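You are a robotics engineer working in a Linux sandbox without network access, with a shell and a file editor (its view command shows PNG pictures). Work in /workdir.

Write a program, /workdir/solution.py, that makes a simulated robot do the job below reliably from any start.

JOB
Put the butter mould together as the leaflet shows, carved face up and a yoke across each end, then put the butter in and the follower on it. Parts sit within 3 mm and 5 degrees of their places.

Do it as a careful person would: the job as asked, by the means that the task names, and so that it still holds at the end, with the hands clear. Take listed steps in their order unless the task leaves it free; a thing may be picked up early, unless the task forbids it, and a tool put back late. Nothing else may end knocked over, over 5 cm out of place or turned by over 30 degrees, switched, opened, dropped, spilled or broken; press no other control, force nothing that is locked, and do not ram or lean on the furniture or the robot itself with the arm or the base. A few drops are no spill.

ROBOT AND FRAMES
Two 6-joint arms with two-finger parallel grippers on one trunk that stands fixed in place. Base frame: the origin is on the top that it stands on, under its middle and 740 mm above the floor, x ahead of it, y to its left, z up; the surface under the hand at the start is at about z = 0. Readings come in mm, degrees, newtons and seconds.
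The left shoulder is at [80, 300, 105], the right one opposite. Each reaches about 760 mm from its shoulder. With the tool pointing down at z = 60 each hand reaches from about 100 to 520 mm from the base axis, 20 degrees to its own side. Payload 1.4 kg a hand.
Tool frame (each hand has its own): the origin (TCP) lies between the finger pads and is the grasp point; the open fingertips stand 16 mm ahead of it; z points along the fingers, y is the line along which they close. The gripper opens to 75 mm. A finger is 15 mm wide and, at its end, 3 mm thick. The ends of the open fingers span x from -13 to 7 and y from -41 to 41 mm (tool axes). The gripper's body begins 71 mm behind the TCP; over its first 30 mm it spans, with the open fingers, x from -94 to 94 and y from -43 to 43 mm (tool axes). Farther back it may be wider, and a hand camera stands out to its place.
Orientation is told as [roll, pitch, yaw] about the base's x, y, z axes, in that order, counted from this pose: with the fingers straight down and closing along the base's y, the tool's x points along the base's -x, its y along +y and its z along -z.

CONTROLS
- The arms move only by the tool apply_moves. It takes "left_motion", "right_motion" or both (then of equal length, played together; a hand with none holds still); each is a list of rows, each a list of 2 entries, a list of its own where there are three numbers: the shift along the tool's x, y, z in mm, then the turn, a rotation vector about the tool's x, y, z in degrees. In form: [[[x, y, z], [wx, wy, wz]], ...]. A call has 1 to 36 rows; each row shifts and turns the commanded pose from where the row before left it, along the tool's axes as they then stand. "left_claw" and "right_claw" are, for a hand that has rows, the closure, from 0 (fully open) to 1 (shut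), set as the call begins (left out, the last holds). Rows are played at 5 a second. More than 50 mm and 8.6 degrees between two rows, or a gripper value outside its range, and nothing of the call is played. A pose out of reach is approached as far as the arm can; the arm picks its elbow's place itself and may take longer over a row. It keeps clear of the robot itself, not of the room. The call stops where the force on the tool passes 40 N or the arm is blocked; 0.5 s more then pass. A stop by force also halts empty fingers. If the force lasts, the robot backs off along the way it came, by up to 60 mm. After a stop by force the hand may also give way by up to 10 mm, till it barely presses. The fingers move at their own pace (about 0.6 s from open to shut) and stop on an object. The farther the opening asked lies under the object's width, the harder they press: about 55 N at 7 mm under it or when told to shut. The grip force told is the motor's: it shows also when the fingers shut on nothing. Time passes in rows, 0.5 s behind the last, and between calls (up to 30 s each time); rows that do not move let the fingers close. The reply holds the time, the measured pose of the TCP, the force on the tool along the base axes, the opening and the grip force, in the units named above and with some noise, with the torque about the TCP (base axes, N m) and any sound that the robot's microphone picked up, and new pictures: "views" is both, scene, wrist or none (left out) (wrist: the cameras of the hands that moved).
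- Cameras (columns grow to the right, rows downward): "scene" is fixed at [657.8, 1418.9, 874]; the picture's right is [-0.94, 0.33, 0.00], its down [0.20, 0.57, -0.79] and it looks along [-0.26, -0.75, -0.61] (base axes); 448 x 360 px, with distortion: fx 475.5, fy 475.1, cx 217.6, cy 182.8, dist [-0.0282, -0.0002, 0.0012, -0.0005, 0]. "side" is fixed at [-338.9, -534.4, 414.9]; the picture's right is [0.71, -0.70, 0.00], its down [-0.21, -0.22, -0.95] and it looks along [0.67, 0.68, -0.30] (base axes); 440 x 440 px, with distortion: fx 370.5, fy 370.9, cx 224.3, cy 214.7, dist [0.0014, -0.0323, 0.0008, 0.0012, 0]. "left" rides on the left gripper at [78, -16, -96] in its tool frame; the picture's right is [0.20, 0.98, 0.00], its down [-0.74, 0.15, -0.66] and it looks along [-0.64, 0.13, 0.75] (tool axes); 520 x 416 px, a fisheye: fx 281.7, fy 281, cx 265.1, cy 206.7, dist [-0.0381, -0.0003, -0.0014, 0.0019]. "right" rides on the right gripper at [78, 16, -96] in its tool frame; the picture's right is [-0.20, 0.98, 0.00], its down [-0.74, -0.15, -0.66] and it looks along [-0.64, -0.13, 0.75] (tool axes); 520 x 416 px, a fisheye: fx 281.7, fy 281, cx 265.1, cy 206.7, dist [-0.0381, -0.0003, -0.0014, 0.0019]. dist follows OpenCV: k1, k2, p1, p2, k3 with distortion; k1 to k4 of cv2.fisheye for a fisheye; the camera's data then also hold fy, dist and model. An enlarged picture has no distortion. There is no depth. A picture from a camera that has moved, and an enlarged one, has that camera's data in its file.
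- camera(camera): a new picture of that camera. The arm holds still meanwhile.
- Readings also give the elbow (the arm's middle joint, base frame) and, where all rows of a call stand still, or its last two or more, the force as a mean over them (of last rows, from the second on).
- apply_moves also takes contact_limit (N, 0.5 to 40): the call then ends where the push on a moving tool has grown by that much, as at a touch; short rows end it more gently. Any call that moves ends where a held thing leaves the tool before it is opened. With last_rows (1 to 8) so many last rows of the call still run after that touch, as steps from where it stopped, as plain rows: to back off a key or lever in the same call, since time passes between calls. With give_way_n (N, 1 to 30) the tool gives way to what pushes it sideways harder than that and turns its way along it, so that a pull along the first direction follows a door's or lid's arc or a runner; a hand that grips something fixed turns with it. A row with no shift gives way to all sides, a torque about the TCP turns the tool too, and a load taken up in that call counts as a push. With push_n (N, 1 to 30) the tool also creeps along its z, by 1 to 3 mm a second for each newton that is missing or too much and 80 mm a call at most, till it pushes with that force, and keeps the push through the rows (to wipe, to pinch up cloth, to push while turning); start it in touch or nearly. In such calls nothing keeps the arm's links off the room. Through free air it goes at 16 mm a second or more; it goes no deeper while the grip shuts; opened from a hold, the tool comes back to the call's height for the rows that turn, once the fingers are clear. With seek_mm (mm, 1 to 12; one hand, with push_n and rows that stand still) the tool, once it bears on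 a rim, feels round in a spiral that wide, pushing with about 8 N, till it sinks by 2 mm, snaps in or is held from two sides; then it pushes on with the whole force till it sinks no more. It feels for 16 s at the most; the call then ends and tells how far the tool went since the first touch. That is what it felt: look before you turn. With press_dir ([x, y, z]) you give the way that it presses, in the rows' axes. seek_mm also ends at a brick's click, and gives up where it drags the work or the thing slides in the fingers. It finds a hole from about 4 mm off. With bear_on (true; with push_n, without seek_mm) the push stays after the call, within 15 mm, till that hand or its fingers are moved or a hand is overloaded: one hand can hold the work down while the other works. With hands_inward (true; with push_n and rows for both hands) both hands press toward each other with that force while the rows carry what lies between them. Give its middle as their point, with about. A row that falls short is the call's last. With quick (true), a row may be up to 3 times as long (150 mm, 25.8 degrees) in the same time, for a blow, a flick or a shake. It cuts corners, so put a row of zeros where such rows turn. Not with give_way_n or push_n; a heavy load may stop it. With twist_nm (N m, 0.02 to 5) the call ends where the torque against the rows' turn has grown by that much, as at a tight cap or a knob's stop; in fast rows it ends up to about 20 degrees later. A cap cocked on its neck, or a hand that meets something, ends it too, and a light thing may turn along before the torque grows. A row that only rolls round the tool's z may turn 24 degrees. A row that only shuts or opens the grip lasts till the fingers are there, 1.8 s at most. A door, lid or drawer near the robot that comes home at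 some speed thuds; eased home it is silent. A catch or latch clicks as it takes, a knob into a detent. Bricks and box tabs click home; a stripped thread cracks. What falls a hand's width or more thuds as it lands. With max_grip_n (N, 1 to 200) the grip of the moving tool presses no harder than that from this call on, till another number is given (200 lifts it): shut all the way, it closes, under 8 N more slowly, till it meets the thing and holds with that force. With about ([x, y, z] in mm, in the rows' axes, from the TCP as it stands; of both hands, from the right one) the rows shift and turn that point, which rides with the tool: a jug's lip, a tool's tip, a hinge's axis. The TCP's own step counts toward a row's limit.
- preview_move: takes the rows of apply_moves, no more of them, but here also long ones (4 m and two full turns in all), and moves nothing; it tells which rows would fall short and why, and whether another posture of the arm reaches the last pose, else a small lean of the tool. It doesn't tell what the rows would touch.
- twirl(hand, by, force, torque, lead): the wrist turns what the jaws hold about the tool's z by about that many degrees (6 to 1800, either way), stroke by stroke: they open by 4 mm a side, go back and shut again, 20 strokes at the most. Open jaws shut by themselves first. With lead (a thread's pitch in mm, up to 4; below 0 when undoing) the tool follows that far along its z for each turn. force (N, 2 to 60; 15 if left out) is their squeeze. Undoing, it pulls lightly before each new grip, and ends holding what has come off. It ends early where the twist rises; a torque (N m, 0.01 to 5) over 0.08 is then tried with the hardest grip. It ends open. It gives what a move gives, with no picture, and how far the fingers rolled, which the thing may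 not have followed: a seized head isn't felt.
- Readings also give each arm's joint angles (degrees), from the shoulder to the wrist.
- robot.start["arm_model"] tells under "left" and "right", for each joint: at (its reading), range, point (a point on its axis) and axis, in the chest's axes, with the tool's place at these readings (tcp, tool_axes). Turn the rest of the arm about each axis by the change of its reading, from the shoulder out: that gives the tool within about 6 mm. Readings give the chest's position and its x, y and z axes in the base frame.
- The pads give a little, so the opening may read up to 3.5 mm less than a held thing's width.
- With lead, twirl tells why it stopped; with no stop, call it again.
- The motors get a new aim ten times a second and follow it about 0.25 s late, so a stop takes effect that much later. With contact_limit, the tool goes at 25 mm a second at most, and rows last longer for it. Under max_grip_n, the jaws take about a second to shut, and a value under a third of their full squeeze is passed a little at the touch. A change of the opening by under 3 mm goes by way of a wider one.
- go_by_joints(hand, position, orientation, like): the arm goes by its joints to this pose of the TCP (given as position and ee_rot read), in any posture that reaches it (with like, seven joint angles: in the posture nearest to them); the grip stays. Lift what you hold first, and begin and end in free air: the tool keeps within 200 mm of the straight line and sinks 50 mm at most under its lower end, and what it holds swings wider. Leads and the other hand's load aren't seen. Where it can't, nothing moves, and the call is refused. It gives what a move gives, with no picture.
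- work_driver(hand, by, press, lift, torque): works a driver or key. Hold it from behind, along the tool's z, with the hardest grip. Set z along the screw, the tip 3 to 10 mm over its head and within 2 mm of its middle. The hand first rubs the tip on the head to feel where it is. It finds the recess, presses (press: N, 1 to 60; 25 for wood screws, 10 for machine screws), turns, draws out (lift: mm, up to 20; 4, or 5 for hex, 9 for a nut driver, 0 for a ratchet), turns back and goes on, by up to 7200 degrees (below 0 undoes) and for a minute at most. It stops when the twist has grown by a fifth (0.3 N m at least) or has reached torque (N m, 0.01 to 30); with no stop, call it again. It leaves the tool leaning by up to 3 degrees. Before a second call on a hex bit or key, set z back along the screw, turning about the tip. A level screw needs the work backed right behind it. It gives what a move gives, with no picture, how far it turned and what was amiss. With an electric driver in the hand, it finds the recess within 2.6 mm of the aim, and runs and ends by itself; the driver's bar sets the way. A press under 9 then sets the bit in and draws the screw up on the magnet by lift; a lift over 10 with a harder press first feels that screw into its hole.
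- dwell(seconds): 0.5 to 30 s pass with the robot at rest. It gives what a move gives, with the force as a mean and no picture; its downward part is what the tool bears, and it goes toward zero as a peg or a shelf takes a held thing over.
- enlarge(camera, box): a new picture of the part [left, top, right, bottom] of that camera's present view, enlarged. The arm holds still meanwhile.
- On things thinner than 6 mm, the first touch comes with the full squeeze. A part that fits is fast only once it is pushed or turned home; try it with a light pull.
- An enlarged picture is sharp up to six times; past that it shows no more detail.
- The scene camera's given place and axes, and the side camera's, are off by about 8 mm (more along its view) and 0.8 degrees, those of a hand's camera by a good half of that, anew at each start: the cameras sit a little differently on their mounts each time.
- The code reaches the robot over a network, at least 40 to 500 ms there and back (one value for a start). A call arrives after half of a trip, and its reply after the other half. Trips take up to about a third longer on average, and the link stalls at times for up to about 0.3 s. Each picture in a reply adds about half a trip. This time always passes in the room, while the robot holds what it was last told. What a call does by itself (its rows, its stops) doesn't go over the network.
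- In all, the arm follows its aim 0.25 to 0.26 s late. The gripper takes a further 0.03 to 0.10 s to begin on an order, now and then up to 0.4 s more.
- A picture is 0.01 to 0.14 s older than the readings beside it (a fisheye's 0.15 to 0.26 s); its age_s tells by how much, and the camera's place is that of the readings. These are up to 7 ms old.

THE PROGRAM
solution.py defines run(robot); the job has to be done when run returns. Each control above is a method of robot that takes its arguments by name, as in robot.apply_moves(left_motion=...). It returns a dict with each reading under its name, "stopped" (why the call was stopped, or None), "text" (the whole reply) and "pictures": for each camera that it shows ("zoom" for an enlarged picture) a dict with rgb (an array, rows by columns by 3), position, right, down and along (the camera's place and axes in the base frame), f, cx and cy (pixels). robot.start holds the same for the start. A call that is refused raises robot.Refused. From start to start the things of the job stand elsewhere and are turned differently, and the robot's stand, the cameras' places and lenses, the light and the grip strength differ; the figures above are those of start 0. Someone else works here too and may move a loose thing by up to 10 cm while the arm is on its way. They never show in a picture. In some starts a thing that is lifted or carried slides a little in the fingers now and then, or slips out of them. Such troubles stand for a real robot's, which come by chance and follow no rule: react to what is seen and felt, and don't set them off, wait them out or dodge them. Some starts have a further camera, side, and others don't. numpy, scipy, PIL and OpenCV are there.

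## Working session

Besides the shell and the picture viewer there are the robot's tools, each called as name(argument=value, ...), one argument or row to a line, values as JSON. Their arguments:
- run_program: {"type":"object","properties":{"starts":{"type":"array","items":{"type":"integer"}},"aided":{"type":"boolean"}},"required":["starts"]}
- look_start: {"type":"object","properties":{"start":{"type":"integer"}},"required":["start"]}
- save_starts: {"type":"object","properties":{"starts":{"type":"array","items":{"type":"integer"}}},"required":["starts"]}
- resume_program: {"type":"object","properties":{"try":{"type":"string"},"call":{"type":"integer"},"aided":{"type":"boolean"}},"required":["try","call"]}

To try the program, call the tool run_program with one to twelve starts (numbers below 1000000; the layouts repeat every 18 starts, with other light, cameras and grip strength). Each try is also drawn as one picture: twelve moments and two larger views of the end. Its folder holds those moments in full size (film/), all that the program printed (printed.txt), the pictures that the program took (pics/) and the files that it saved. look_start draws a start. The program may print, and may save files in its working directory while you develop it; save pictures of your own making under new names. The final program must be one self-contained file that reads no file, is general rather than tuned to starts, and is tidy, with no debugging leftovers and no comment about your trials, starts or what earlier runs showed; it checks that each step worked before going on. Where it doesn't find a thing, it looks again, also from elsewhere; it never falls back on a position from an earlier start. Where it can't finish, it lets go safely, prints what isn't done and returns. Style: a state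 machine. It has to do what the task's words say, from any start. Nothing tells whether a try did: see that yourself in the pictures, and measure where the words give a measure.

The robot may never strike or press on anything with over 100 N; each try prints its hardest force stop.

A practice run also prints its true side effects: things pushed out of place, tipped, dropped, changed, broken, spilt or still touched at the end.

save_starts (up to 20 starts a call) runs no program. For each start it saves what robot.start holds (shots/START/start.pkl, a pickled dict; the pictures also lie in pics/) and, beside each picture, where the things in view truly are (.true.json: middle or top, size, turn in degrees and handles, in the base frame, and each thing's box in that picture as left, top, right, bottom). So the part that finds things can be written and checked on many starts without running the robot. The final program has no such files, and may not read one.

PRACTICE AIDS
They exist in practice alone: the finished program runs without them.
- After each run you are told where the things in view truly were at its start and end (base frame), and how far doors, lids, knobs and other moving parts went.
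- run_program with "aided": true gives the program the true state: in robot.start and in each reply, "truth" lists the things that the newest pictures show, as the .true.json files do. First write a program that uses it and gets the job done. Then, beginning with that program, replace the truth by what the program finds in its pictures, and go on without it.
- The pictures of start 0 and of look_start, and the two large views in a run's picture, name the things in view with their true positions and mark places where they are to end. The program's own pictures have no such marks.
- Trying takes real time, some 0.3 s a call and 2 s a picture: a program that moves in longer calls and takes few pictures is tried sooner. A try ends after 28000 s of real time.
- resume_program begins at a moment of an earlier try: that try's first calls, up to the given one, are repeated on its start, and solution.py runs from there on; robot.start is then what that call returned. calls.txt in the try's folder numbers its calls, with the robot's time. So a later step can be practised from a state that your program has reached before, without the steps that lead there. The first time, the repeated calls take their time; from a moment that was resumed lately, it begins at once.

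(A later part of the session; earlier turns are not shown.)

```bash
cd /workdir; cat src/h_plan.py src/i_search.py
```

```text
# ---------------------------------------------------------------- planning

CRUISE = 108        # hand and load travel above this height, over all that stands on the table
HOVER = 9           # how far a part waits above the mould before it goes in
MAST = np.array([20, 0, 500])
DETOUR = 14         # the cost of setting a part down on the way to take it anew


def gap_to_post(top, radius, points):
    return np.linalg.norm(np.column_stack([points[:, :2] - top[:2], np.maximum(points[:, 2] - top[2], 0)]), axis=1).min() - radius


def backed(tool, distance):
    return tool @ pose(-distance * Z)


def lying_on(shape, face):
    """The shape on the table with this side of its box down and its middle over the origin."""
    T = pose(rotation=Rotation.align_vectors([-Z], [face])[0].as_matrix())
    return pose(-apply(T, shape.middle) * (1, 1, 0) - lowest(shape, T[None]) * Z) @ T


@dataclass
class Plan:
    arm: Arm
    part: Thing
    grip: np.ndarray        # the tool in the part's axes
    width: float            # between the pads
    cost: float
    seat: int = None        # None where the part does not go to a seat yet
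    goal: np.ndarray = None     # the part on the base, or else on the table or in the air
    opening: float = WIDEST     # of the fingers on their way to it
    righting: bool = False      # the grip serves only to hand the part to the other arm
    dragging: bool = False      # the shut fingers press on the part and draw it to the goal


class Planner:
    """Finds grips and ways that keep clear of the things, the leaflet and the robot's stand."""

    def __init__(self, scene):
        self.scene = scene
        self.failures = []      # plans that have not worked
        self.answers = {}       # what the robot has told about poses close to its body

    def stand_gap(self, points):
        return min(gap_to_post(MAST, 45, points),
                   *(gap_to_post(arm.kinematics.foot + 25 * Z, 58, points) for arm in self.scene.arms))

    def body_gap(self, arm, joints, load):
        """A cautious guess of the room between the stand and the arm with its load, given in the tool's axes."""
        return min(self.stand_gap(apply(arm.tool_at(joints), load)), gap_to_post(MAST, 75, arm.limbs(joints)))

    def mutual_gap(self, arm, joints, load, theirs):
        """The room between the arm with its load and the other one at their joints."""
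        other = self.scene.other(arm)
        points, limbs, their_limbs = apply(arm.tool_at(joints), load), arm.limbs(joints), other.limbs(theirs)
        solids = hand_solids(other.opening, other.tool_at(theirs))
        solids += [(other.held.shape, other.tool_at(theirs) @ other.held.local)] if other.held else []
        return min(gap_to(solids, points), gap_to(solids, limbs) - 40, cdist(points[::5], their_limbs).min() - 45,
                   cdist(limbs, their_limbs).min() - 90)

    def crowding(self, arm, T, opening, solids, least):
        """A cost of the hand standing at this pose; infinite where it has less than the least room."""
        hand = hand_points(opening)
        points = apply(T, hand)
        gap = min(gap_to(solids, points), points[:, 2].min() + 3.5, self.scene.table.gap(points),
                  self.stand_gap(apply(T, finger_points(opening))))
        tight = 15 - self.body_gap(arm, arm.solve(T)[0], hand)
        if gap < least or tight > 55:
            return np.inf
        key = arm, T.round(1).tobytes()
        if tight > 0 and key not in self.answers:
            self.answers[key] = arm.may_stand_at(T)
        return max(least + 4 - gap, 0) / 2 + max(tight, 0) / 20 if self.answers.get(key, True) else np.inf

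    def reaching(self, plan, start, solids):
        """A cost of reaching for the part that lies at the start. Sets the plan's opening: narrower where there is no room."""
        for spare, cost in ((26, 0), (12, 3)):
            plan.opening = min(plan.width + spare, WIDEST)
            cost += self.crowding(plan.arm, start @ plan.grip, plan.opening, solids, 3)
            if cost < np.inf and gap_to([(plan.part.shape, inverse(plan.grip))], hand_points(plan.opening)) > 1:
                return cost + 3 * (plan.opening < plan.width + 6)
        return np.inf

    def regret(self, arm, part, grips):
        """A cost of the grips that are like those that have failed."""
        return sum(3 * (np.abs(grips - failed.grip)[:, :3, :3].max((1, 2)) < 0.2)
                   for failed in self.failures if failed.arm is arm and failed.part is part)

    @staticmethod
    def aloft(arm, joints, load):
        """The posture above this one from which the arm can travel. The fingers lean outward where they have to."""
        for _ in range(40):
            T = arm.tool_at(joints)
            missing = CRUISE + 6 - apply(T, load)[:, 2].min()
            if missing < 0.5:
                break
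            higher, room = arm.solve(raised(T, min(missing, 10)))
            if room < 4:
                higher, room = arm.solve(pose(T[:3, 3], rot(-3 * DEG * arm.kinematics.chain(joints)[2][1]) @ T[:3, :3]))
            joints = higher if room > min(arm.solve(T)[1], 4) - 0.1 else joints - (0, 1.5, 0, 0, 0, 0)
        return joints

    def way(self, arm, goal, load, start=None, theirs=None):
        """Joint waypoints up, across and down to the goal, past the other arm at their joints; None if there is no clear way."""
        ends = np.array([self.aloft(arm, joints, load) for joints in (arm.joints if start is None else start, goal)])

        def gaps(joints):
            T = arm.tool_at(joints)
            points = apply(T, load)
            return np.array([points[:, 2].min() - CRUISE + 10, 5 * arm.solve(T)[1], self.scene.table.gap(points),
                             50 if theirs is None else self.mutual_gap(arm, joints, load, theirs) - 4, self.body_gap(arm, joints, load)])

        least = np.minimum(6, np.minimum(*map(gaps, ends)) - 2)
        hubs = hub(ends)
        detours = [[], *[[ends.mean(0) + share * (hubs - ends).mean(0)] for share in (0.3, 0.6, 1)], (ends + hubs) / 2, hubs,
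                   *[[arm.solve(backed(arm.tool_at(ends[0]), back))[0]] for back in (40, 80)]]
        tight = []
        for detour in detours:
            path = [ends[0], *detour, ends[1]]
            spare = np.min([gaps(joints) for a, b in zip(path, path[1:])
                            for joints in np.linspace(a, b, 3 + int(np.abs(b - a).max() / 8))[1:]], axis=0) - least
            if spare.min() > 0:
                return [*path, goal]
            if spare[:-1].min() > -4 and spare[-1] > -30:
                tight.append((spare[-1], [*path, goal]))
        return max(tight, key=lambda entry: entry[0])[1] if tight else None

    @staticmethod
    def grips(kind):
        """Tool poses in the part's axes, leaning about the line along which the fingers close, and their costs."""
        choices = list(itertools.product(kind.holds, kind.headings, range(-56, 57, 7)))
        poses = [flat(x, 0, z, heading) @ turn(Y, lean) @ pose(rotation=DOWN) @ pose((0, 0, -PAD)) for (x, z), heading, lean in choices]
        return np.array(poses), np.array([(lean / 22) ** 2 + (x / 26) ** 2 + abs(np.sin(heading * DEG)) / 2
                                          for (x, _), heading, lean in choices])

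    @staticmethod
    def spare_grips(kind):
        """Tool poses in the part's axes that come from any side, their widths and their costs."""
        grips = []
        for axis, width, places in kind.spare_holds:
            for place, across, angle in itertools.product(places, (axis, -axis), range(0, 360, 10)):
                along, offset = rot(axis * angle * DEG) @ np.roll(axis, 1), place - kind.shape.middle
                T = pose(place - PAD * along, np.column_stack([np.cross(across, along), across, along]))
                grips.append((T, width, offset @ offset / 45 ** 2 - 0.15 * np.clip(offset @ along, -5, 5)))
        return map(np.array, zip(*grips))

    @staticmethod
    def strain(arm, tools, height, lenient=False):
        """A cost of going from these poses up by the height; infinite beyond the arm's reach."""
        room = np.minimum(arm.solve(tools)[1], arm.solve(raised(tools, height))[1])
        return np.where(room > (-1 if lenient else 1.5), (np.maximum(14 - room, 0) / 5) ** 2, np.inf)

    def best(self, part, start, goals, arms):
        """The cheapest plan that takes the part to one of the (seat, goal) pairs, if any. Without a start it is in the hand."""
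        kind, held = part.kind, start is None
        grips, costs = (inverse(part.local)[None], np.zeros(1)) if held else self.grips(kind)
        others, options = self.scene.solids(without=[part]), []
        for arm in arms:
            taking = costs if held else costs + self.strain(arm, start @ grips, 32) + self.regret(arm, part, grips)
            for seat, goal in goals:
                end = goal if seat is None else raised(self.scene.base.pose() @ goal, kind.drop)
                total = taking + self.strain(arm, end @ grips, 32 if seat is None else kind.leads[0].rim - kind.drop + HOVER, held)
                options += [(Plan(arm, part, grips[i], kind.width, total[i], seat, goal), end) for i in np.flatnonzero(total < np.inf)]
        best, least = None, np.inf
        for plan, end in sorted(options, key=lambda option: option[0].cost)[:200]:
            if plan.cost < least:
                plan.cost += self.crowding(plan.arm, end @ plan.grip, kind.width, others, -1.5 if held else 0.8)
            if plan.cost < least and not held:
                plan.cost += self.reaching(plan, start, others)
            if plan.cost < least:
                best, least = plan, plan.cost
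        return best

    def free_spots(self, part):
        """Poses on the bare table for the part, the nearest to its way to the mould first."""
        scene = self.scene
        others, middle = scene.solids(without=[part]), (part.pose()[:2, 3] + scene.base.pose()[:2, 3]) / 2
        spots = [flat(*place, 0, RANDOM.uniform(0, 360)) for place in RANDOM.uniform((150, -450), (440, 600), (400, 2))]
        spots.sort(key=lambda spot: np.linalg.norm(spot[:2, 3] - middle))
        return (spot for spot in spots if self.stand_gap(spot[None, :3, 3]) > 130 and scene.table.bare(spot[:3, 3], 45)
                and gap_to(others, apply(spot, part.shape.points[::4])) > 28)

    def to_table(self, arm, upright):
        """A plan that sets down what the arm holds: upright, or on the side that faces away from the hand."""
        resting = np.eye(4) if upright else lying_on(arm.held.shape, nearest_axis(arm.held.local[2, :3]))
        plans = (self.best(arm.held, None, [(None, spot @ resting)], [arm]) for spot in itertools.islice(self.free_spots(arm.held), 60))
        return min(itertools.islice(filter(None, plans), 3), key=lambda plan: plan.cost, default=None)

    def by_way_of_table(self, part):
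        """A plan that sets the part down on a free spot from which it can be taken to a seat."""
        options = []
        for spot in itertools.islice(self.free_spots(part), 30 if tilt_of(part.pose()) < 55 else 0):
            onward = self.best(part, spot, self.scene.free_seats(part.kind), self.scene.arms)
            plan = onward and self.best(part, part.pose(), [(None, spot)], self.scene.arms)
            if plan:
                plan.cost += onward.cost + DETOUR
                options.append(plan)
            if len(options) == 4:
                break
        return min(options, key=lambda plan: plan.cost, default=None)

    def takings(self, taker, part, grip, width):
        """Plans by which the taker closes on the part clear of a hand that holds it with this grip."""
        kind, opening = part.kind, min(part.kind.width + 26, WIDEST)
        grips, costs = self.grips(kind)
        seated = [self.strain(taker, self.scene.base.pose() @ goal @ grips, kind.leads[0].rim) for _, goal in self.scene.free_seats(kind)]
        costs = costs + np.min(seated, axis=0).clip(0, DETOUR / 3) + self.regret(taker, part, grips)
        giving = [solid for back in (0, 35) for solid in hand_solids(min(width + 14, WIDEST), backed(grip, back))]
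        coming, plans = np.vstack([hand_points(opening)[::2] - back * Z for back in (0, 30, 70)]), []
        for i in np.argsort(costs)[:120]:
            gap = gap_to(giving, apply(grips[i], coming))
            if gap > 8:
                plans.append(Plan(taker, part, grips[i], kind.width, costs[i] + (max(28 - gap, 0) / 7) ** 2, opening=opening))
        return sorted(plans, key=lambda plan: plan.cost)[:6]

    def meetings(self, giver, part, grip, width):
        """Plans for the other arm to take the part out of this grip, the cheapest first. The goal is where they meet."""
        taker, options, count = self.scene.other(giver), [], 3000
        load = np.vstack([hand_points(width), apply(inverse(grip), part.shape.corners)])
        outline = load[ConvexHull(load).vertices]
        for plan in self.takings(taker, part, grip, width):
            turns = rot(RANDOM.normal(0, 0.5, (count, 3)) * (1, 1, 0)) @ rot(np.outer(RANDOM.uniform(-np.pi, np.pi, count), Z)) @ DOWN
            theirs = poses_from(turns, np.zeros(3), RANDOM.uniform((220, -170, 160), (420, 170, 330), (count, 3)))
            ours = theirs @ inverse(plan.grip) @ grip
            room = np.min([arm.solve(backed(tools, back))[1] for arm, tools, far in ((giver, ours, 35), (taker, theirs, 70))
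                           for back in (0, far)], axis=0)
            low = (ours[:, 2, :3] @ outline.T + ours[:, 2, 3:]).min(1)
            costs = plan.cost + (np.maximum(16 - room, 0) / 5) ** 2 + 6 * (1 + theirs[:, 2, 2]) + theirs[:, 2, 3] / 100
            costs[(room < 6) | (low < CRUISE + 10)] = np.inf
            options += [(replace(plan, cost=costs[i], goal=ours[i] @ inverse(grip)), ours[i], theirs[i])
                        for i in np.argsort(costs)[:12] if costs[i] < np.inf]
        for plan, ours, theirs in sorted(options, key=lambda option: option[0].cost):
            postures = ((giver, ours, load), (taker, backed(theirs, 70), hand_points(plan.opening)))
            if all(min(self.body_gap(arm, arm.solve(T)[0], points), self.scene.table.gap(apply(T, points))) > 10 for arm, T, points in postures) \
                    and self.mutual_gap(taker, taker.solve(theirs)[0], BODY_POINTS, giver.solve(ours)[0]) > 8:
                yield plan

    def handover(self, giver, width):
        """The other arm's plan for taking what this one holds, with clear ways there and back."""
        grip = inverse(giver.held.local)
        for plan in itertools.islice(self.meetings(giver, giver.held, grip, width), 15):
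            ours, withdrawn = (giver.solve(backed(plan.goal @ grip, back))[0] for back in (0, 35))
            theirs, waiting = (plan.arm.solve(backed(plan.goal @ plan.grip, back))[0] for back in (0, 70))
            if (self.way(giver, ours, giver.load(), theirs=plan.arm.joints) and self.way(plan.arm, waiting, hand_points(plan.opening), theirs=ours)
                    and self.way(giver, giver.rest, hand_points(WIDEST), withdrawn, theirs)):
                return plan
        return None

    def righting(self, part, start):
        """A plan that picks up a part however it lies at the start, to hand it over or at least to lay it on a free spot."""
        grips, widths, costs = self.spare_grips(part.kind)
        others, options, plans = self.scene.solids(without=[part]), [], []
        slant = np.arccos(np.clip(-(start @ grips)[:, 2, 2], -1, 1)) / DEG
        fit = (slant < 62) & ((start @ grips)[:, 2] @ (0, 0, TIP, 1) > 0)
        for arm in self.scene.arms:
            total = 2 * DETOUR + costs + (slant / 25) ** 2 + self.strain(arm, start @ grips, 32) + self.regret(arm, part, grips)
            options += [Plan(arm, part, grips[i], widths[i], total[i], righting=True) for i in np.flatnonzero((total < np.inf) & fit)]
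        for plan in sorted(options, key=lambda plan: plan.cost)[:600]:
            if len(plans) < 8 and all(other.arm is not plan.arm or np.abs(to_twist(inverse(other.grip) @ plan.grip) * (1, 1, 1, 30, 30, 30)).max() > 12
                                      for other in plans):
                plan.cost += self.reaching(plan, start, others)
                if plan.cost < np.inf:
                    onward = next(self.meetings(plan.arm, part, plan.grip, plan.width), None)
                    plan.cost += min(onward.cost, 2 * DETOUR) if onward else 2 * DETOUR
                    plans.append(plan)
        return min(plans, key=lambda plan: plan.cost, default=None)

    def drag(self, part):
        """A plan that draws a part which the fingers cannot get round to a spot with more room, nearer to an arm."""
        shape, start, others, ends = part.shape, part.pose(), self.scene.solids(without=[part]), []
        points, middle = apply(start, shape.hull_points), apply(start, inner_points(shape).mean(0))
        relief, least = Relief(others, middle), min(gap_to(others, points + 3 * Z), 2) - 2
        for angle, length in itertools.product(range(0, 360, 20), (30, 60, 100)):
            shift = rot(Z * angle * DEG) @ X * length
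            end = relief.tumble(shape, (pose(shift) @ start)[None])[0]
            outline = apply(end, shape.hull_points)
            if (min(gap_to(others, points + 3 * Z + share * shift) for share in np.linspace(0, 1, length // 6)) > least
                    and min(self.scene.table.gap(outline) + 10, self.stand_gap(outline) - 20) > 0):
                away = min(np.linalg.norm((middle + shift - arm.kinematics.foot)[:2]) for arm in self.scene.arms)
                ends.append((abs(away - 330) / 12 + length / 15 - min(gap_to(others, outline + 6 * Z), 25), end))
        above = apply(inverse(start), middle + 200 * Z)
        top = middle + (200 - shape.hit(above, -start[2:3, :3])[0]) * Z
        turns = rot(RANDOM.normal(0, 0.3, (600, 3)) * (1, 1, 0)) @ rot(np.outer(RANDOM.uniform(-np.pi, np.pi, 600), Z)) @ DOWN
        tools = poses_from(turns, TIP * Z, top - TIP * Z)
        fallback = None
        for _, end in sorted(ends, key=lambda entry: entry[0])[:12]:
            goal = pose(apply(end, shape.middle) - apply(start, shape.middle)) @ start
            moved = goal @ inverse(start) @ tools
            options = sorted(((cost, arm, i) for arm in self.scene.arms for i, cost in enumerate(
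                self.strain(arm, tools, 32) + self.strain(arm, moved, 32) + 20 * (1 + tools[:, 2, 2]))), key=lambda option: option[0])
            plan = next((Plan(arm, part, inverse(start) @ tools[i], 0, cost, goal=goal, opening=0, dragging=True) for cost, arm, i in options[:40]
                         if cost + self.crowding(arm, tools[i], 0, others, 3) + self.crowding(arm, moved[i], 0, others, 3) < np.inf), None)
            if plan and self.righting(part, end):
                return plan
            fallback = fallback or plan
        return fallback

    def choose(self, parts):
        """The plan to follow next for one or two parts of a kind, with an eye to the one that is left."""
        plans = [self.best(part, part.pose(), list(goals), self.scene.arms)
                 for part in parts for _, goals in itertools.groupby(self.scene.free_seats(part.kind), lambda goal: goal[0])]
        plans = [plan for plan in plans if plan]

        def outlook(plan):
            rest = [other.cost for other in plans if other.part is not plan.part and other.seat != plan.seat]
            return 1.01 * plan.cost + min(rest + [2 * DETOUR])

        plan = min(plans, key=outlook, default=None)
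        if plan is None or plan.cost > 1.5 * DETOUR:
            plans = [plan, *map(self.by_way_of_table, parts)]
            plans += [self.righting(part, part.pose()) for part in parts if part.fallen and not any(plans)]
            plan = min(filter(None, plans), key=lambda plan: plan.cost, default=None)
        return plan


# ---------------------------------------------------------------- searching

NARROW = 8      # the opening at which the fingers hide least


class Lookout:
    """Picks the viewpoints that show most of the places where a lost thing may be."""

    def __init__(self, scene, planner):
        self.scene, self.planner = scene, planner
        self.cells = box(np.arange(20, 600, 40), np.arange(-660, 900, 40), (15,))
        distance = np.min([np.linalg.norm(self.cells[:, :2] - arm.kinematics.foot[:2], axis=1) for arm in scene.arms], axis=0)
        self.likely = ((distance > 90) * np.interp(distance, (520, 680), (1, 0)) * np.interp(self.cells[:, 0], (20, 140), (0.3, 1))
                       * np.interp(self.cells[:, 1], (-560, -400), (0.3, 1)))
        self.begin()

    def begin(self):
        self.interest, self.fading, self.eyes = self.likely.copy(), 0.85, []

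    def suspect(self, place):
        """Starts afresh, around the place where a thing was last."""
        self.interest = 0.05 * self.likely + np.exp(-0.5 * (np.linalg.norm(self.cells[:, :2] - place[:2], axis=1) / 80) ** 2)
        self.fading, self.eyes = 0.5, []

    def _viewpoints(self, arm, count=9000):
        foot, hand = arm.kinematics.foot, arm.load() if arm.held else hand_points(NARROW)
        bearing, radius = RANDOM.uniform(-100, 100, count) * DEG, RANDOM.uniform(200, 480, count)
        tools = np.tile(np.eye(4), (count, 1, 1))
        tools[:, :3, 3] = np.column_stack([foot[0] + radius * np.cos(bearing), foot[1] + radius * np.sin(bearing), RANDOM.uniform(130, 330, count)])
        tools[:, :3, :3] = rot(RANDOM.normal(0, 0.45, (count, 3)) * (1, 1, 0)) @ rot(np.outer(RANDOM.uniform(-np.pi, np.pi, count), Z)) @ DOWN
        joints, room = arm.solve(tools)
        x, y, z = (tools[:, :3] @ np.pad(hand[ConvexHull(hand).vertices], ((0, 0), (0, 1)), constant_values=1).T).transpose(1, 0, 2)
        good = ((room > 6) & (z.min(1) > CRUISE + 15) & ((x - 0.3 * z).max(1) < Tabletop.BACK - 40) & ((y * np.sign(foot[1])).min(1) > -120)
                & (np.hypot(x - foot[0], y - foot[1]).min(1) > 110) & (np.hypot(x - MAST[0], y - MAST[1]).min(1) > 130))
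        return joints[good], tools[good] @ arm.camera.local

    def _sight(self, arm, cameras):
        """How well each camera would show a thing on each cell, from 0 to 1."""
        points = (self.cells - cameras[:, None, :3, 3]) @ cameras[:, :3, :3]
        distance = np.linalg.norm(points, axis=2)
        margin = lookup(arm.clear_view(NARROW), arm.lens.project(points)) * distance / arm.lens.focal[0]
        steepness = cameras[:, 2, 3, None] / distance
        return np.minimum(margin / 70, 1) ** 2 * np.interp(distance, (250, 450, 600), (1, 0.75, 0)) * np.interp(steepness, (0.5, 0.7), (0, 1))

    def next_view(self, arms, active):
        """An arm and its way to a viewpoint; None if there is none."""
        options = []
        for arm in arms:
            joints, cameras = self._viewpoints(arm)
            sight = self._sight(arm, cameras)
            worth = sight @ self.interest / (1 + np.abs(joints - arm.joints).max(1) / 250) * (1 if arm is active else 0.5)
            for eye in self.eyes:
                worth *= np.clip(np.linalg.norm(cameras[:, :2, 3] - eye, axis=1) / 150, 0.2, 1)
            options += [(worth[i], arm, joints[i], sight[i], cameras[i, :2, 3]) for i in np.argsort(-worth)[:15]]
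        for _, arm, joints, sight, eye in sorted(options, key=lambda option: -option[0]):
            way = self.planner.way(arm, joints, arm.load())
            if way:
                self.interest *= 1 - self.fading * sight
                self.eyes.append(eye)
                return arm, way
        return None
```

```bash
cd /workdir; cat dev/trace.py dev/scen.py dev/show.py dev/build.py dev/watch.py; ls runs | tail -30
```

```text
import os as _os
np.set_printoptions(precision=1,suppress=True,linewidth=200)
_LOG=open('trace.txt','w'); _ST={'calls':0,'t':0,'pic':0}
def _say(*a): print('[%d %.0fs]'%(_ST['calls'],_ST['t']),*a,file=_LOG,flush=True)
def _tw(T): return to_twist(T)/[1,1,1,DEG,DEG,DEG]
def _wrap(cls,name,after):
    f=getattr(cls,name)
    def g(self,*a,**k):
        r=f(self,*a,**k); after(self,r,*a,**k); return r
    setattr(cls,name,g)
for _s in State:
    if _s is not State.DONE:
        def _mk(n):
            f=getattr(Job,n)
            def g(self):
                _say('==',n.upper(),self.plan.part.kind.name if self.plan and n not in('choose','search') else '')
                if n in('offer','drag') or n=='choose' and any(t.fallen and not t.lost for t in self.scene.things):
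                    try: _keep(self,n)
                    except Exception as e: _say('keep failed',repr(e)[:200])
                try: r=f(self)
                except Exception as e: _say('!!',type(e).__name__,str(e)[:300]); raise
                if n=='choose' and self.plan: p=self.plan; _say('plan',p.part.kind.name,p.arm.hand,'x %.0f lean %.0f seat %s cost %.1f'%(apply(p.grip,[0,0,PAD])[0],180-tilt_of(p.grip),p.seat,p.cost),p.part.pose()[:3,3],*(['RIGHTING',apply(p.grip,[0,0,PAD]),p.width,p.opening] if p.righting else ['DRAG',p.goal[:3,3]] if p.dragging else []))
                if n=='offer' and self.onward: p=self.onward; _say('meet',p.goal[:3,3],apply(p.grip,[0,0,PAD]),'lean %.0f cost %.1f'%(180-tilt_of(p.grip),p.cost),self.arm.joints,p.arm.solve(p.goal@p.grip)[0])
                return r
            setattr(Job,n,g)
        _mk(_s.name.lower())
_fits=[]
_si=Job.sits
def _sits(self,part):
    e=min((_tw(inverse(self.scene.base.pose()@g)@part.pose()) for _,g in self.scene.free_seats(part.kind)),key=np.linalg.norm); r=_si(self,part); _say('sits',part.kind.name,e,r); return r
Job.sits=_sits
_SETS=[]; _ff=Scene.find_fallen
def _find(self,part):
    import pickle
    _SETS.append(dict(kind=part.kind.name,place=part.local[:3,3].copy(),heading=yaw_of(part.local),call=_ST['calls'],truth=_ST['r'].get('truth'),solids=[(t.kind.name,t.pose()) for t in self.things if self.known(t)],
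        snaps=[(np.uint8(p.image+.5),p.lens.focal,p.lens.centre,p.lens.bend,np.uint8(np.minimum(p.clear,255)),c) for p,c in self.snapshots[-5:]],limit=self.table.limit.copy(),n=len(self.snapshots)))
    pickle.dump(_SETS,open('fallen.pkl','wb')); r=_ff(self,part)
    _say('  FALLEN',part.kind.name,r,len(self.snapshots),*([apply(part.pose(),part.shape.middle),'up',part.pose()[2,:3]] if r else [])); return r
Scene.find_fallen=_find
_wrap(Picture,'fit',lambda s,r,sh,e,*a,**k:_fits.append((r,e)))
_tr=Scene.track; _DUMP=[]
_wrap(Belief,'surprise',lambda s,r,*a:_ST.setdefault('s',r))
def _track(self,pic,arm,thing):
    _fits.clear(); _ST.pop('s',0); r=_tr(self,pic,arm,thing); su=_ST.get('s',0)
    if r is False or su>3.5 or thing.parent or (r and thing is self.base and arm.held):
        _say('  track',thing.kind.name,r,'s%.1f'%su,*['q%.2f %s'%(f.quality,_tw(inverse(e)@f.pose)) for f,e in _fits if f])
    return r
Scene.track=_track
_wrap(Scene,'study',lambda self,r,arm,*a:_DUMP.append((_ST['calls'],arm.hand,'',0,[(t.kind.name,inverse(arm.camera.pose())@t.pose()) for t in self.things if self.known(t)])))
_wrap(Scene,'detect',lambda s,r,p,a,t,o,*x,**k:r and _say('  found',t.kind.name,t.pose()[:3,3],'%.0f tilt %.0f'%(yaw_of(t.pose()),tilt_of(t.pose()))))
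_fi=Fitting.__init__
def _finit(self,*a): _fi(self,*a); _ST['fit']=self
Fitting.__init__=_finit
def _moved(tag):
    def f(self,r,T,*a,**k):
        T=T[-1] if isinstance(T,list) else T; F=_ST.get('fit'); e=self.tool.pose()@inverse(T)
        if self.held and F and F.plan.part is self.held and np.linalg.norm((F.seat()-self.held.pose())[:2,3])<20:
            want=inverse(F.seat())@T@self.held.local; got=inverse(F.seat())@self.held.pose()
            L=F.leads; c=np.array([F.corner[0]*L[0].half,F.corner[1]*L[1].half,L[1].level]); sg=np.array([*F.corner,1]); sr=np.array([-F.corner[1],F.corner[0],1])
            _say('  ',tag,'want',(apply(want,c)-c)*sg,'got',(apply(got,c)-c)*sg,_tw(got)[3:]*sr,'F',np.array(_ST['r'][self.hand+'_contact_force'])@F.seat()[:3,:3]*sg)
        else: _say('  ',tag,'err',self.tool.pose()[:3,3]-T[:3,3],_tw(e)[3:],'w %.1f'%self.opening)
    return f
_wrap(Arm,'glide',_moved('glide')); _wrap(Arm,'settle',_moved('settle'))
_wrap(Arm,'grip',lambda s,r,*a,**k:_say('   grip',a,'w %.1f'%s.opening,'N',_ST['r'][s.hand+'_grip_force']))
_run0=Job.run
def _keep(job,name):
    import pickle,io
    class P(pickle.Pickler):
        def persistent_id(s,o):
            if o is job.robot: return 'robot'
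            if isinstance(o,Kind): return o.name
            if isinstance(o,Shape) and any(o is k.shape for k in _KINDS.values()): return '#'+next(n for n,k in _KINDS.items() if k.shape is o)
    f=io.BytesIO(); P(f).dump(job); open('job_%03d_%s.pkl'%(_ST['calls'],name),'wb').write(f.getvalue())
_KINDS={k.name:k for k in (BASE,PRINT,SIDE,END,YOKE,BUTTER,FOLLOWER,SIDE_HOLDER,END_HOLDER)}
def _body(robot):
    class Count:
        start=robot.start; Refused=robot.Refused
        def __getattr__(s,n):
            def f(**k):
                r=getattr(robot,n)(**k); _ST['calls']+=1
                if 't' in r: _ST['t']=r['t']; _ST['r']=r
                if r.get('stopped'): _say('  STOPPED',r['stopped'])
                for key in r:
                    if 'sound' in key or 'heard' in key: _say('  SOUND',r[key])
                return r
            return f
    try: _run(Count())
    finally:
        import pickle; pickle.dump(_DUMP,open('dump.pkl','wb'))
def run(robot):
    _guard(robot,_body,3600)

# ---- lets parts go on purpose: TESTS gives the chance and the share of tipped drops for each kind
TESTS={'print block':(1,1),'side board':(1,0)}; UPTO=2; ONCE=True
del LEAFLET_ORDER[UPTO:]
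_carry=Job.carry; _seen=set(); _R=None
def _dropping(self):
    global _R
    arm,part,scene=self.plan.arm,self.plan.part,self.scene
    if _R is None: _R=np.random.default_rng(int(self.robot.start['pictures']['left']['rgb'].sum()))
    key=part.kind if ONCE else part; chance,tipped=TESTS.get(part.kind.name,(0,0))
    if key in _seen or self.plan.seat is None: return _carry(self)
    _seen.add(key)
    if _R.random()>=chance: return _carry(self)
    self.use(arm)
    if _R.random()<tipped:
        spot=next(self.planner.free_spots(part)); n=20000; load=arm.load()
        parts=poses_from(Rotation.random(n,random_state=1).as_matrix(),np.zeros(3),spot[:3,3]+_R.uniform((-30,-30,110),(30,30,200),(n,3)))
        tools=parts@inverse(part.local); q,room=arm.solve(tools); low=(tools[:,2,:3]@load[::7].T+tools[:,2,3:]).min(1)
        for i in np.argsort(np.maximum(parts[:,2,2],-.6)+2*np.abs(tools[:,2,1])+9*(tools[:,2,2]>-.1)+low/300+9*(room<5)+9*(low<112))[:30]:
            way=self.planner.body_gap(arm,q[i],load)>15 and scene.table.gap(apply(tools[i],load))>10 and self.planner.way(arm,q[i],load)
            if way: break
        arm.travel(way); _say('DROP tipped',part.kind.name,part.pose()[:3,3],'%.0f'%tilt_of(part.pose())); arm.play([arm.command]*3,opening=75)
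        raise Setback('let go on purpose')
    way=self.planner.way(arm,self.planner.aloft(arm,arm.solve(Fitting(scene,self.plan).waiting())[0],arm.load()),arm.load())
    poses=arm.steps([arm.kinematics.solve(arm.command)[0],*way],40); k=min(len(poses)-1,int(_R.integers(4,len(poses)+1)))
    arm.play(poses[:k]); _say('DROP',part.kind.name,part.pose()[:3,3]); arm.play(poses[k:k+3],opening=min(75,part.kind.width+12))
    raise Setback('let go on purpose')
Job.carry=_dropping
_gr=Planner.grips
def _grips(kind):
    G,C=_gr(kind)
    if kind not in _seen and TESTS.get(kind.name,(0,0))[1]==1: C=C+12*(np.abs(G[:,2,2])>.8)
    return G,C
Planner.grips=staticmethod(_grips)
_ff2=Scene.find_fallen
def _few(self,part):
    if len(self.snapshots)>6: raise KeyboardInterrupt
    return _ff2(self,part)
Scene.find_fallen=_few
_ch=Job.choose
def _choose(self):
    if self.setbacks>8 or (UPTO==2 and any(t.kind is SIDE and t.seat is not None and t in _was for t in self.scene.things)): return State.FINISH
    r=_ch(self); _was.update(t for t in self.scene.things if t.fallen); return r
_was=set(); Job.choose=_choose
"""show.py run call[,call...] [overlay] [x0 y0 x1 y1]: pictures of a traced run with the believed things drawn in"""
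from lib import *
KINDS={k.name:k for k in (BASE,PRINT,SIDE,END,YOKE,BUTTER,FOLLOWER,SIDE_HOLDER,END_HOLDER)}
def load(run):
    d=glob.glob(f'/workdir/runs/{run}*')[-1]
    return pickle.load(open(d+'/log.pkl','rb')),pickle.load(open(d+'/dump.pkl','rb'))
def shot(log,c):
    p=log[c][2]['pictures']; h='left' if 'left' in p else 'right'; return h,p[h]
def draw(log,dump,c,over=True,scale=1.5):
    h,s=shot(log,c); L=Lens(log[0][2]['pictures'][h]); pic=Picture(s['rgb'],L,L.clear_view([]))
    e=[x for x in dump if x[0]==c]
    return overlay(pic,s['rgb'],[(KINDS[n].shape,T) for n,T in e[-1][4]] if e and over else [],scale)
if __name__=='__main__':
    log,dump=load(sys.argv[1]); mode=sys.argv[3] if len(sys.argv)>3 else '1'; b=list(map(int,sys.argv[4:8])) or [0,0,520,416]
    sc=min(780/(b[2]-b[0]),624/(b[3]-b[1])); ims=[]
    for c in map(int,sys.argv[2].split(',')):
        for m in mode: ims.append(draw(log,dump,c,m=='1',sc)[int(b[1]*sc):int(b[3]*sc),int(b[0]*sc):int(b[2]*sc)])
    tile(ims,'/tmp/show.png',min(2,len(ims)))
import glob,sys
def source(dev=None):
    s=''.join(open(f).read() for f in sorted(glob.glob('/workdir/src/*.py')))
    if dev:
        s=s.replace('\ndef run(robot):','\ndef _run(robot):')+open('/workdir/dev/watch.py').read()+''.join(open(f'/workdir/dev/{d}').read() for d in dev.split('+'))
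    return s
if __name__=='__main__':
    s=source(sys.argv[1] if len(sys.argv)>1 else None); compile(s,'solution','exec'); open('/workdir/solution.py','w').write(s); print(len(s.splitlines()),'lines')

# ---- development only: watchdog and call log
def _guard(robot, body, limit):
    import threading, ctypes, pickle, time, traceback
    tid = threading.get_ident()
    def fire():
        ctypes.pythonapi.PyThreadState_SetAsyncExc(ctypes.c_ulong(tid), ctypes.py_object(KeyboardInterrupt))
    timers = [threading.Timer(limit + 5 * k, fire) for k in range(4)]
    for t in timers:
        t.daemon = True
        t.start()
    log = [('start', {}, robot.start)]
    class Spy:
        start = robot.start
        Refused = robot.Refused
        def __getattr__(self, name):
            def f(**k):
                r = getattr(robot, name)(**k)
                log.append((name, k, r))
                return r
            return f
    t0 = time.time(); c0 = time.process_time()
    try:
        body(Spy())
    except KeyboardInterrupt:
        print('WATCHDOG'); traceback.print_exc()
    finally:
        for t in timers:
            t.cancel()
        pickle.dump(log, open('log.pkl', 'wb'))
        print('real %.0f s cpu %.0f s calls %d pics %d' % (time.time() - t0, time.process_time() - c0, len(log), sum(len(l[2].get('pictures') or {}) for l in log)))
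010_start102
010_start103
010_start104
010_start105
011_start106
011_start107
011_start108
011_start109
011_start110
011_start111
011_start112
011_start113
012_start200
012_start201
012_start202
012_start203
012_start204
012_start205
013_start206
013_start207
013_start208
013_start209
014_start210
014_start211
014_start212
014_start213
015_start210
015_start212
015_start213
015_start214
```

```bash
cd /workdir; cat dev/mock2.py dev/lib.py dev/ins.py; ls shots | head -40 | tr '\n' ' '
```

```text
"""kinematic mock with faked vision: checks the logic only"""
from lib import *
import build,os
os.chdir('/tmp'); M={}; exec(compile(build.source('trace.py'),'solution','exec'),M)
def go(s):
    st=pickle.load(open(f'/workdir/shots/{s}/start.pkl','rb')); TS=true_scene(s); job=[]
    def study(self,arm,*focus):
        job[:]=[self]; self.n=getattr(self,'n',0)+1; self.table.limit=TS.table.limit; self.table.votes[:]=1
        if self.n>3:
            for t,u in zip(self.things,TS.things):
                if t.lost and t.local is None: self.belief.place(t,None,u.local,spread(1,1)); t.lost=False
        arm.landmarks+=1; return self.things
    M['Scene'].study=study; M['Scene'].find_fallen=lambda *a:False; M['Scene'].track=lambda *a,**k:True; M['Arm'].picture=lambda s:None; M['Arm'].may_stand_at=fake_oracle
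    class R:
        Refused=RuntimeError; start=st; cmd={h:tool_reading(st,h) for h in HANDS}; w={h:75 for h in HANDS}; t=0; K={h:Kinematics(st,h) for h in HANDS}; pics=0; low=99
        def __getattr__(s,n):
            def f(**k):
                r=dict(st,stopped=None,text='every row is in reach',pictures={})
                for i,h in enumerate(HANDS):
                    if n=='apply_moves' and h+'_motion' in k:
                        assert 0<len(k[h+'_motion'])<=36; R.t+=len(k[h+'_motion'])/5+.8; R.pics+=k['views']=='wrist'
                        arm=job[0].arms[i]
                        if h+'_claw' in k:
                            s.w[h]=75*(1-k[h+'_claw'])
                            if s.w[h]==0: s.w[h]=min((t for t in job[0].things if t.kind.width),key=lambda t:np.linalg.norm(apply(t.pose(),(0,0,t.kind.holds[0][1]))-s.cmd[h][:3,3])).kind.width-1
                        for a,b in k[h+'_motion']:
                            assert np.linalg.norm(a)<50 and np.linalg.norm(b)<8.6,(a,b)
                            s.cmd[h]=s.cmd[h]@from_twist(np.r_[a,np.array(b)*DEG]); room=s.K[h].solve(s.cmd[h])[1]
                            if room<0: print('  room',room.round(1),M['_ST']['calls'])
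                            g=gap_to(job[0].solids(without=[t for t in job[0].things if job[0].known(t) and np.linalg.norm(t.pose()[:2,3]-s.cmd[h][:2,3])<55 and t.kind.width]),apply(s.cmd[h],hand_points(s.w[h])))
                            if g<-1.5: P=apply(s.cmd[h],hand_points(s.w[h])); print('  gap',round(g,1),M['_ST']['calls'],[(t.kind.name,hand_points(s.w[h])[t.shape.distance(apply(inverse(t.pose()),P)).argmin()]) for t in job[0].things if gap_to([(t.shape,t.pose())],P)==g])
                    T=s.cmd[h]; r[h+'_position']=T[:3,3]; r[h+'_ee_rot']=Rotation.from_matrix(T[:3,:3]@DOWN).as_euler('xyz',degrees=True); r[h+'_grip_width']=s.w[h]; r['t']=R.t
                return r
            return f
    M['_ST']['calls']=0; M['run'](R()); print(s,'sim time %.0f'%R.t,'pics',R.pics)
for s in sys.argv[1:]: go(int(s))
import os
for v in('OMP_NUM_THREADS','OPENBLAS_NUM_THREADS'): os.environ[v]='1'
import sys,pickle,time,glob,json
sys.path.insert(0,'/workdir/dev')
import build
open('/workdir/dev/_all.py','w').write(build.source())
from _all import *
cv2.setNumThreads(1)
np.set_printoptions(precision=2,suppress=True,linewidth=190)
def tile(ims,out,cols=2):
    h=max(i.shape[0] for i in ims); w=max(i.shape[1] for i in ims); rows=-(-len(ims)//cols)
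    W=np.zeros((rows*h,cols*w,3),np.uint8)
    for k,i in enumerate(ims): W[k//cols*h:k//cols*h+i.shape[0],k%cols*w:k%cols*w+i.shape[1]]=i
    cv2.imwrite(out,W[...,::-1])
def overlay(pic,rgb,items,scale=1.5,gain=1.3):
    im=cv2.resize(np.clip(rgb*gain,0,255).astype(np.uint8),None,fx=scale,fy=scale,interpolation=cv2.INTER_CUBIC)
    for k,(sh,T) in enumerate(items):
        for p in pic.creases_in_view(sh,T,[x for j,x in enumerate(items) if j!=k],3000)[0]:
            x,y=((p+0.5)*scale-0.5).round().astype(int); im[y,x]=(0,255,0)
    return im
def tw(T): return to_twist(T)/[1,1,1,DEG,DEG,DEG]
def truth(s):
    th={}
    for f in glob.glob(f'/workdir/shots/{s%18}/pics/*.true.json'):
        for t in json.load(open(f))['things']: th[(t['name'],tuple(t['centre']))]=t
    return list(th.values())
NAMES={'mould base':(BASE,0),'carved print block':(PRINT,0),'dark yoke':(YOKE,90),'block of cold butter':(BUTTER,0),'follower with a knob':(FOLLOWER,0),'side board holder':(SIDE_HOLDER,0),'end board holder':(END_HOLDER,90)}
def true_poses(s):
    return [(NAMES[t['name']][0],flat(*t['centre'][:2],max(0,t['centre'][2]-18) if 'butter' in t['name'] else 0,t['yaw']+NAMES[t['name']][1])) for t in truth(s) if t['name'] in NAMES]
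class Stub:
    Refused=RuntimeError
    def __init__(s,st): s.start=st
def true_scene(s):
    S=Scene(Stub(pickle.load(open(f'/workdir/shots/{s%18}/start.pkl','rb')))); left=true_poses(s)
    for t in S.things:
        if t.parent is None:
            k=next(i for i,(kk,G) in enumerate(left) if kk is t.kind); S.belief.place(t,None,left.pop(k)[1],spread(.5,.3)); t.lost=False
    S.table.limit=np.full(len(Tabletop.YS),645.)
    S.table.votes[:]=1
    for t in truth(s):
        if t['name']=='leaflet':
            T=flat(*t['centre'][:2],0,t['yaw']); P=apply(T,[(u,-t['size'][1]/2,0) for u in(-t['size'][0]/2,t['size'][0]/2)]); P=P[np.argsort(P[:,1])]
            m=(Tabletop.YS>P[0,1]-30)&(Tabletop.YS<P[1,1]+30); S.table.limit[m]=np.interp(Tabletop.YS[m],P[:,1],P[:,0])-8
    return S
ASKED=[0]
_real=np.vstack([surface_points(Shape.of(box((-94,9),(-25,25),(-101,-68)),box((-70,-15),(-40,40),(-240,-68))),12),surface_points(CAMERA_CASE,18)])
def fake_oracle(arm,T):
    ASKED[0]+=1; P=apply(T,np.vstack([_real,finger_points(75)]))
    return gap_to_post(arm.kinematics.foot+5*Z,56,P)>0 and gap_to_post(np.array([20,0,30]),55,P)>0 and gap_to_post(np.array([0,0,500]),30,P)>0
"""ins.py kind runs...: one line for each insertion attempt: the corner's place after each step"""
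import sys,re,glob
kind=sys.argv[1]
for pat in sys.argv[2:]:
  for d in sorted(glob.glob(f'/workdir/runs/{pat}')):
    T=open(d+'/trace.txt').read()
    for m in re.finditer(r'\[(\d+) \d+s\] == INSERT '+kind+r'[^\n]*\n(.*?)(?===)',T,re.S):
        b=m[2]; f=lambda s:','.join('%.1f'%float(x) for x in s.split())
        st=re.findall(r'got \[(.*?)\] \[(.*?)\] F \[(.*?)\]',b); pl=re.findall(r'plan '+kind+r'[a-z ]* (l|r)\w+ x (\S+) lean (\S+)',T[:m.start()])[-1]
        print(d[-3:],m[1],' '.join(pl),'FAIL' if '!!' in b else 'ok  ',' | '.join(f(g)+' F'+','.join('%.0f'%float(x) for x in F.split()) for g,r,F in st[1:6]+st[6:][-1:]),'yaw',st[-1][1].split()[2] if st else '')
0 1 10 11 12 13 14 15 16 17 2 3 4 5 6 7 8 9 
```

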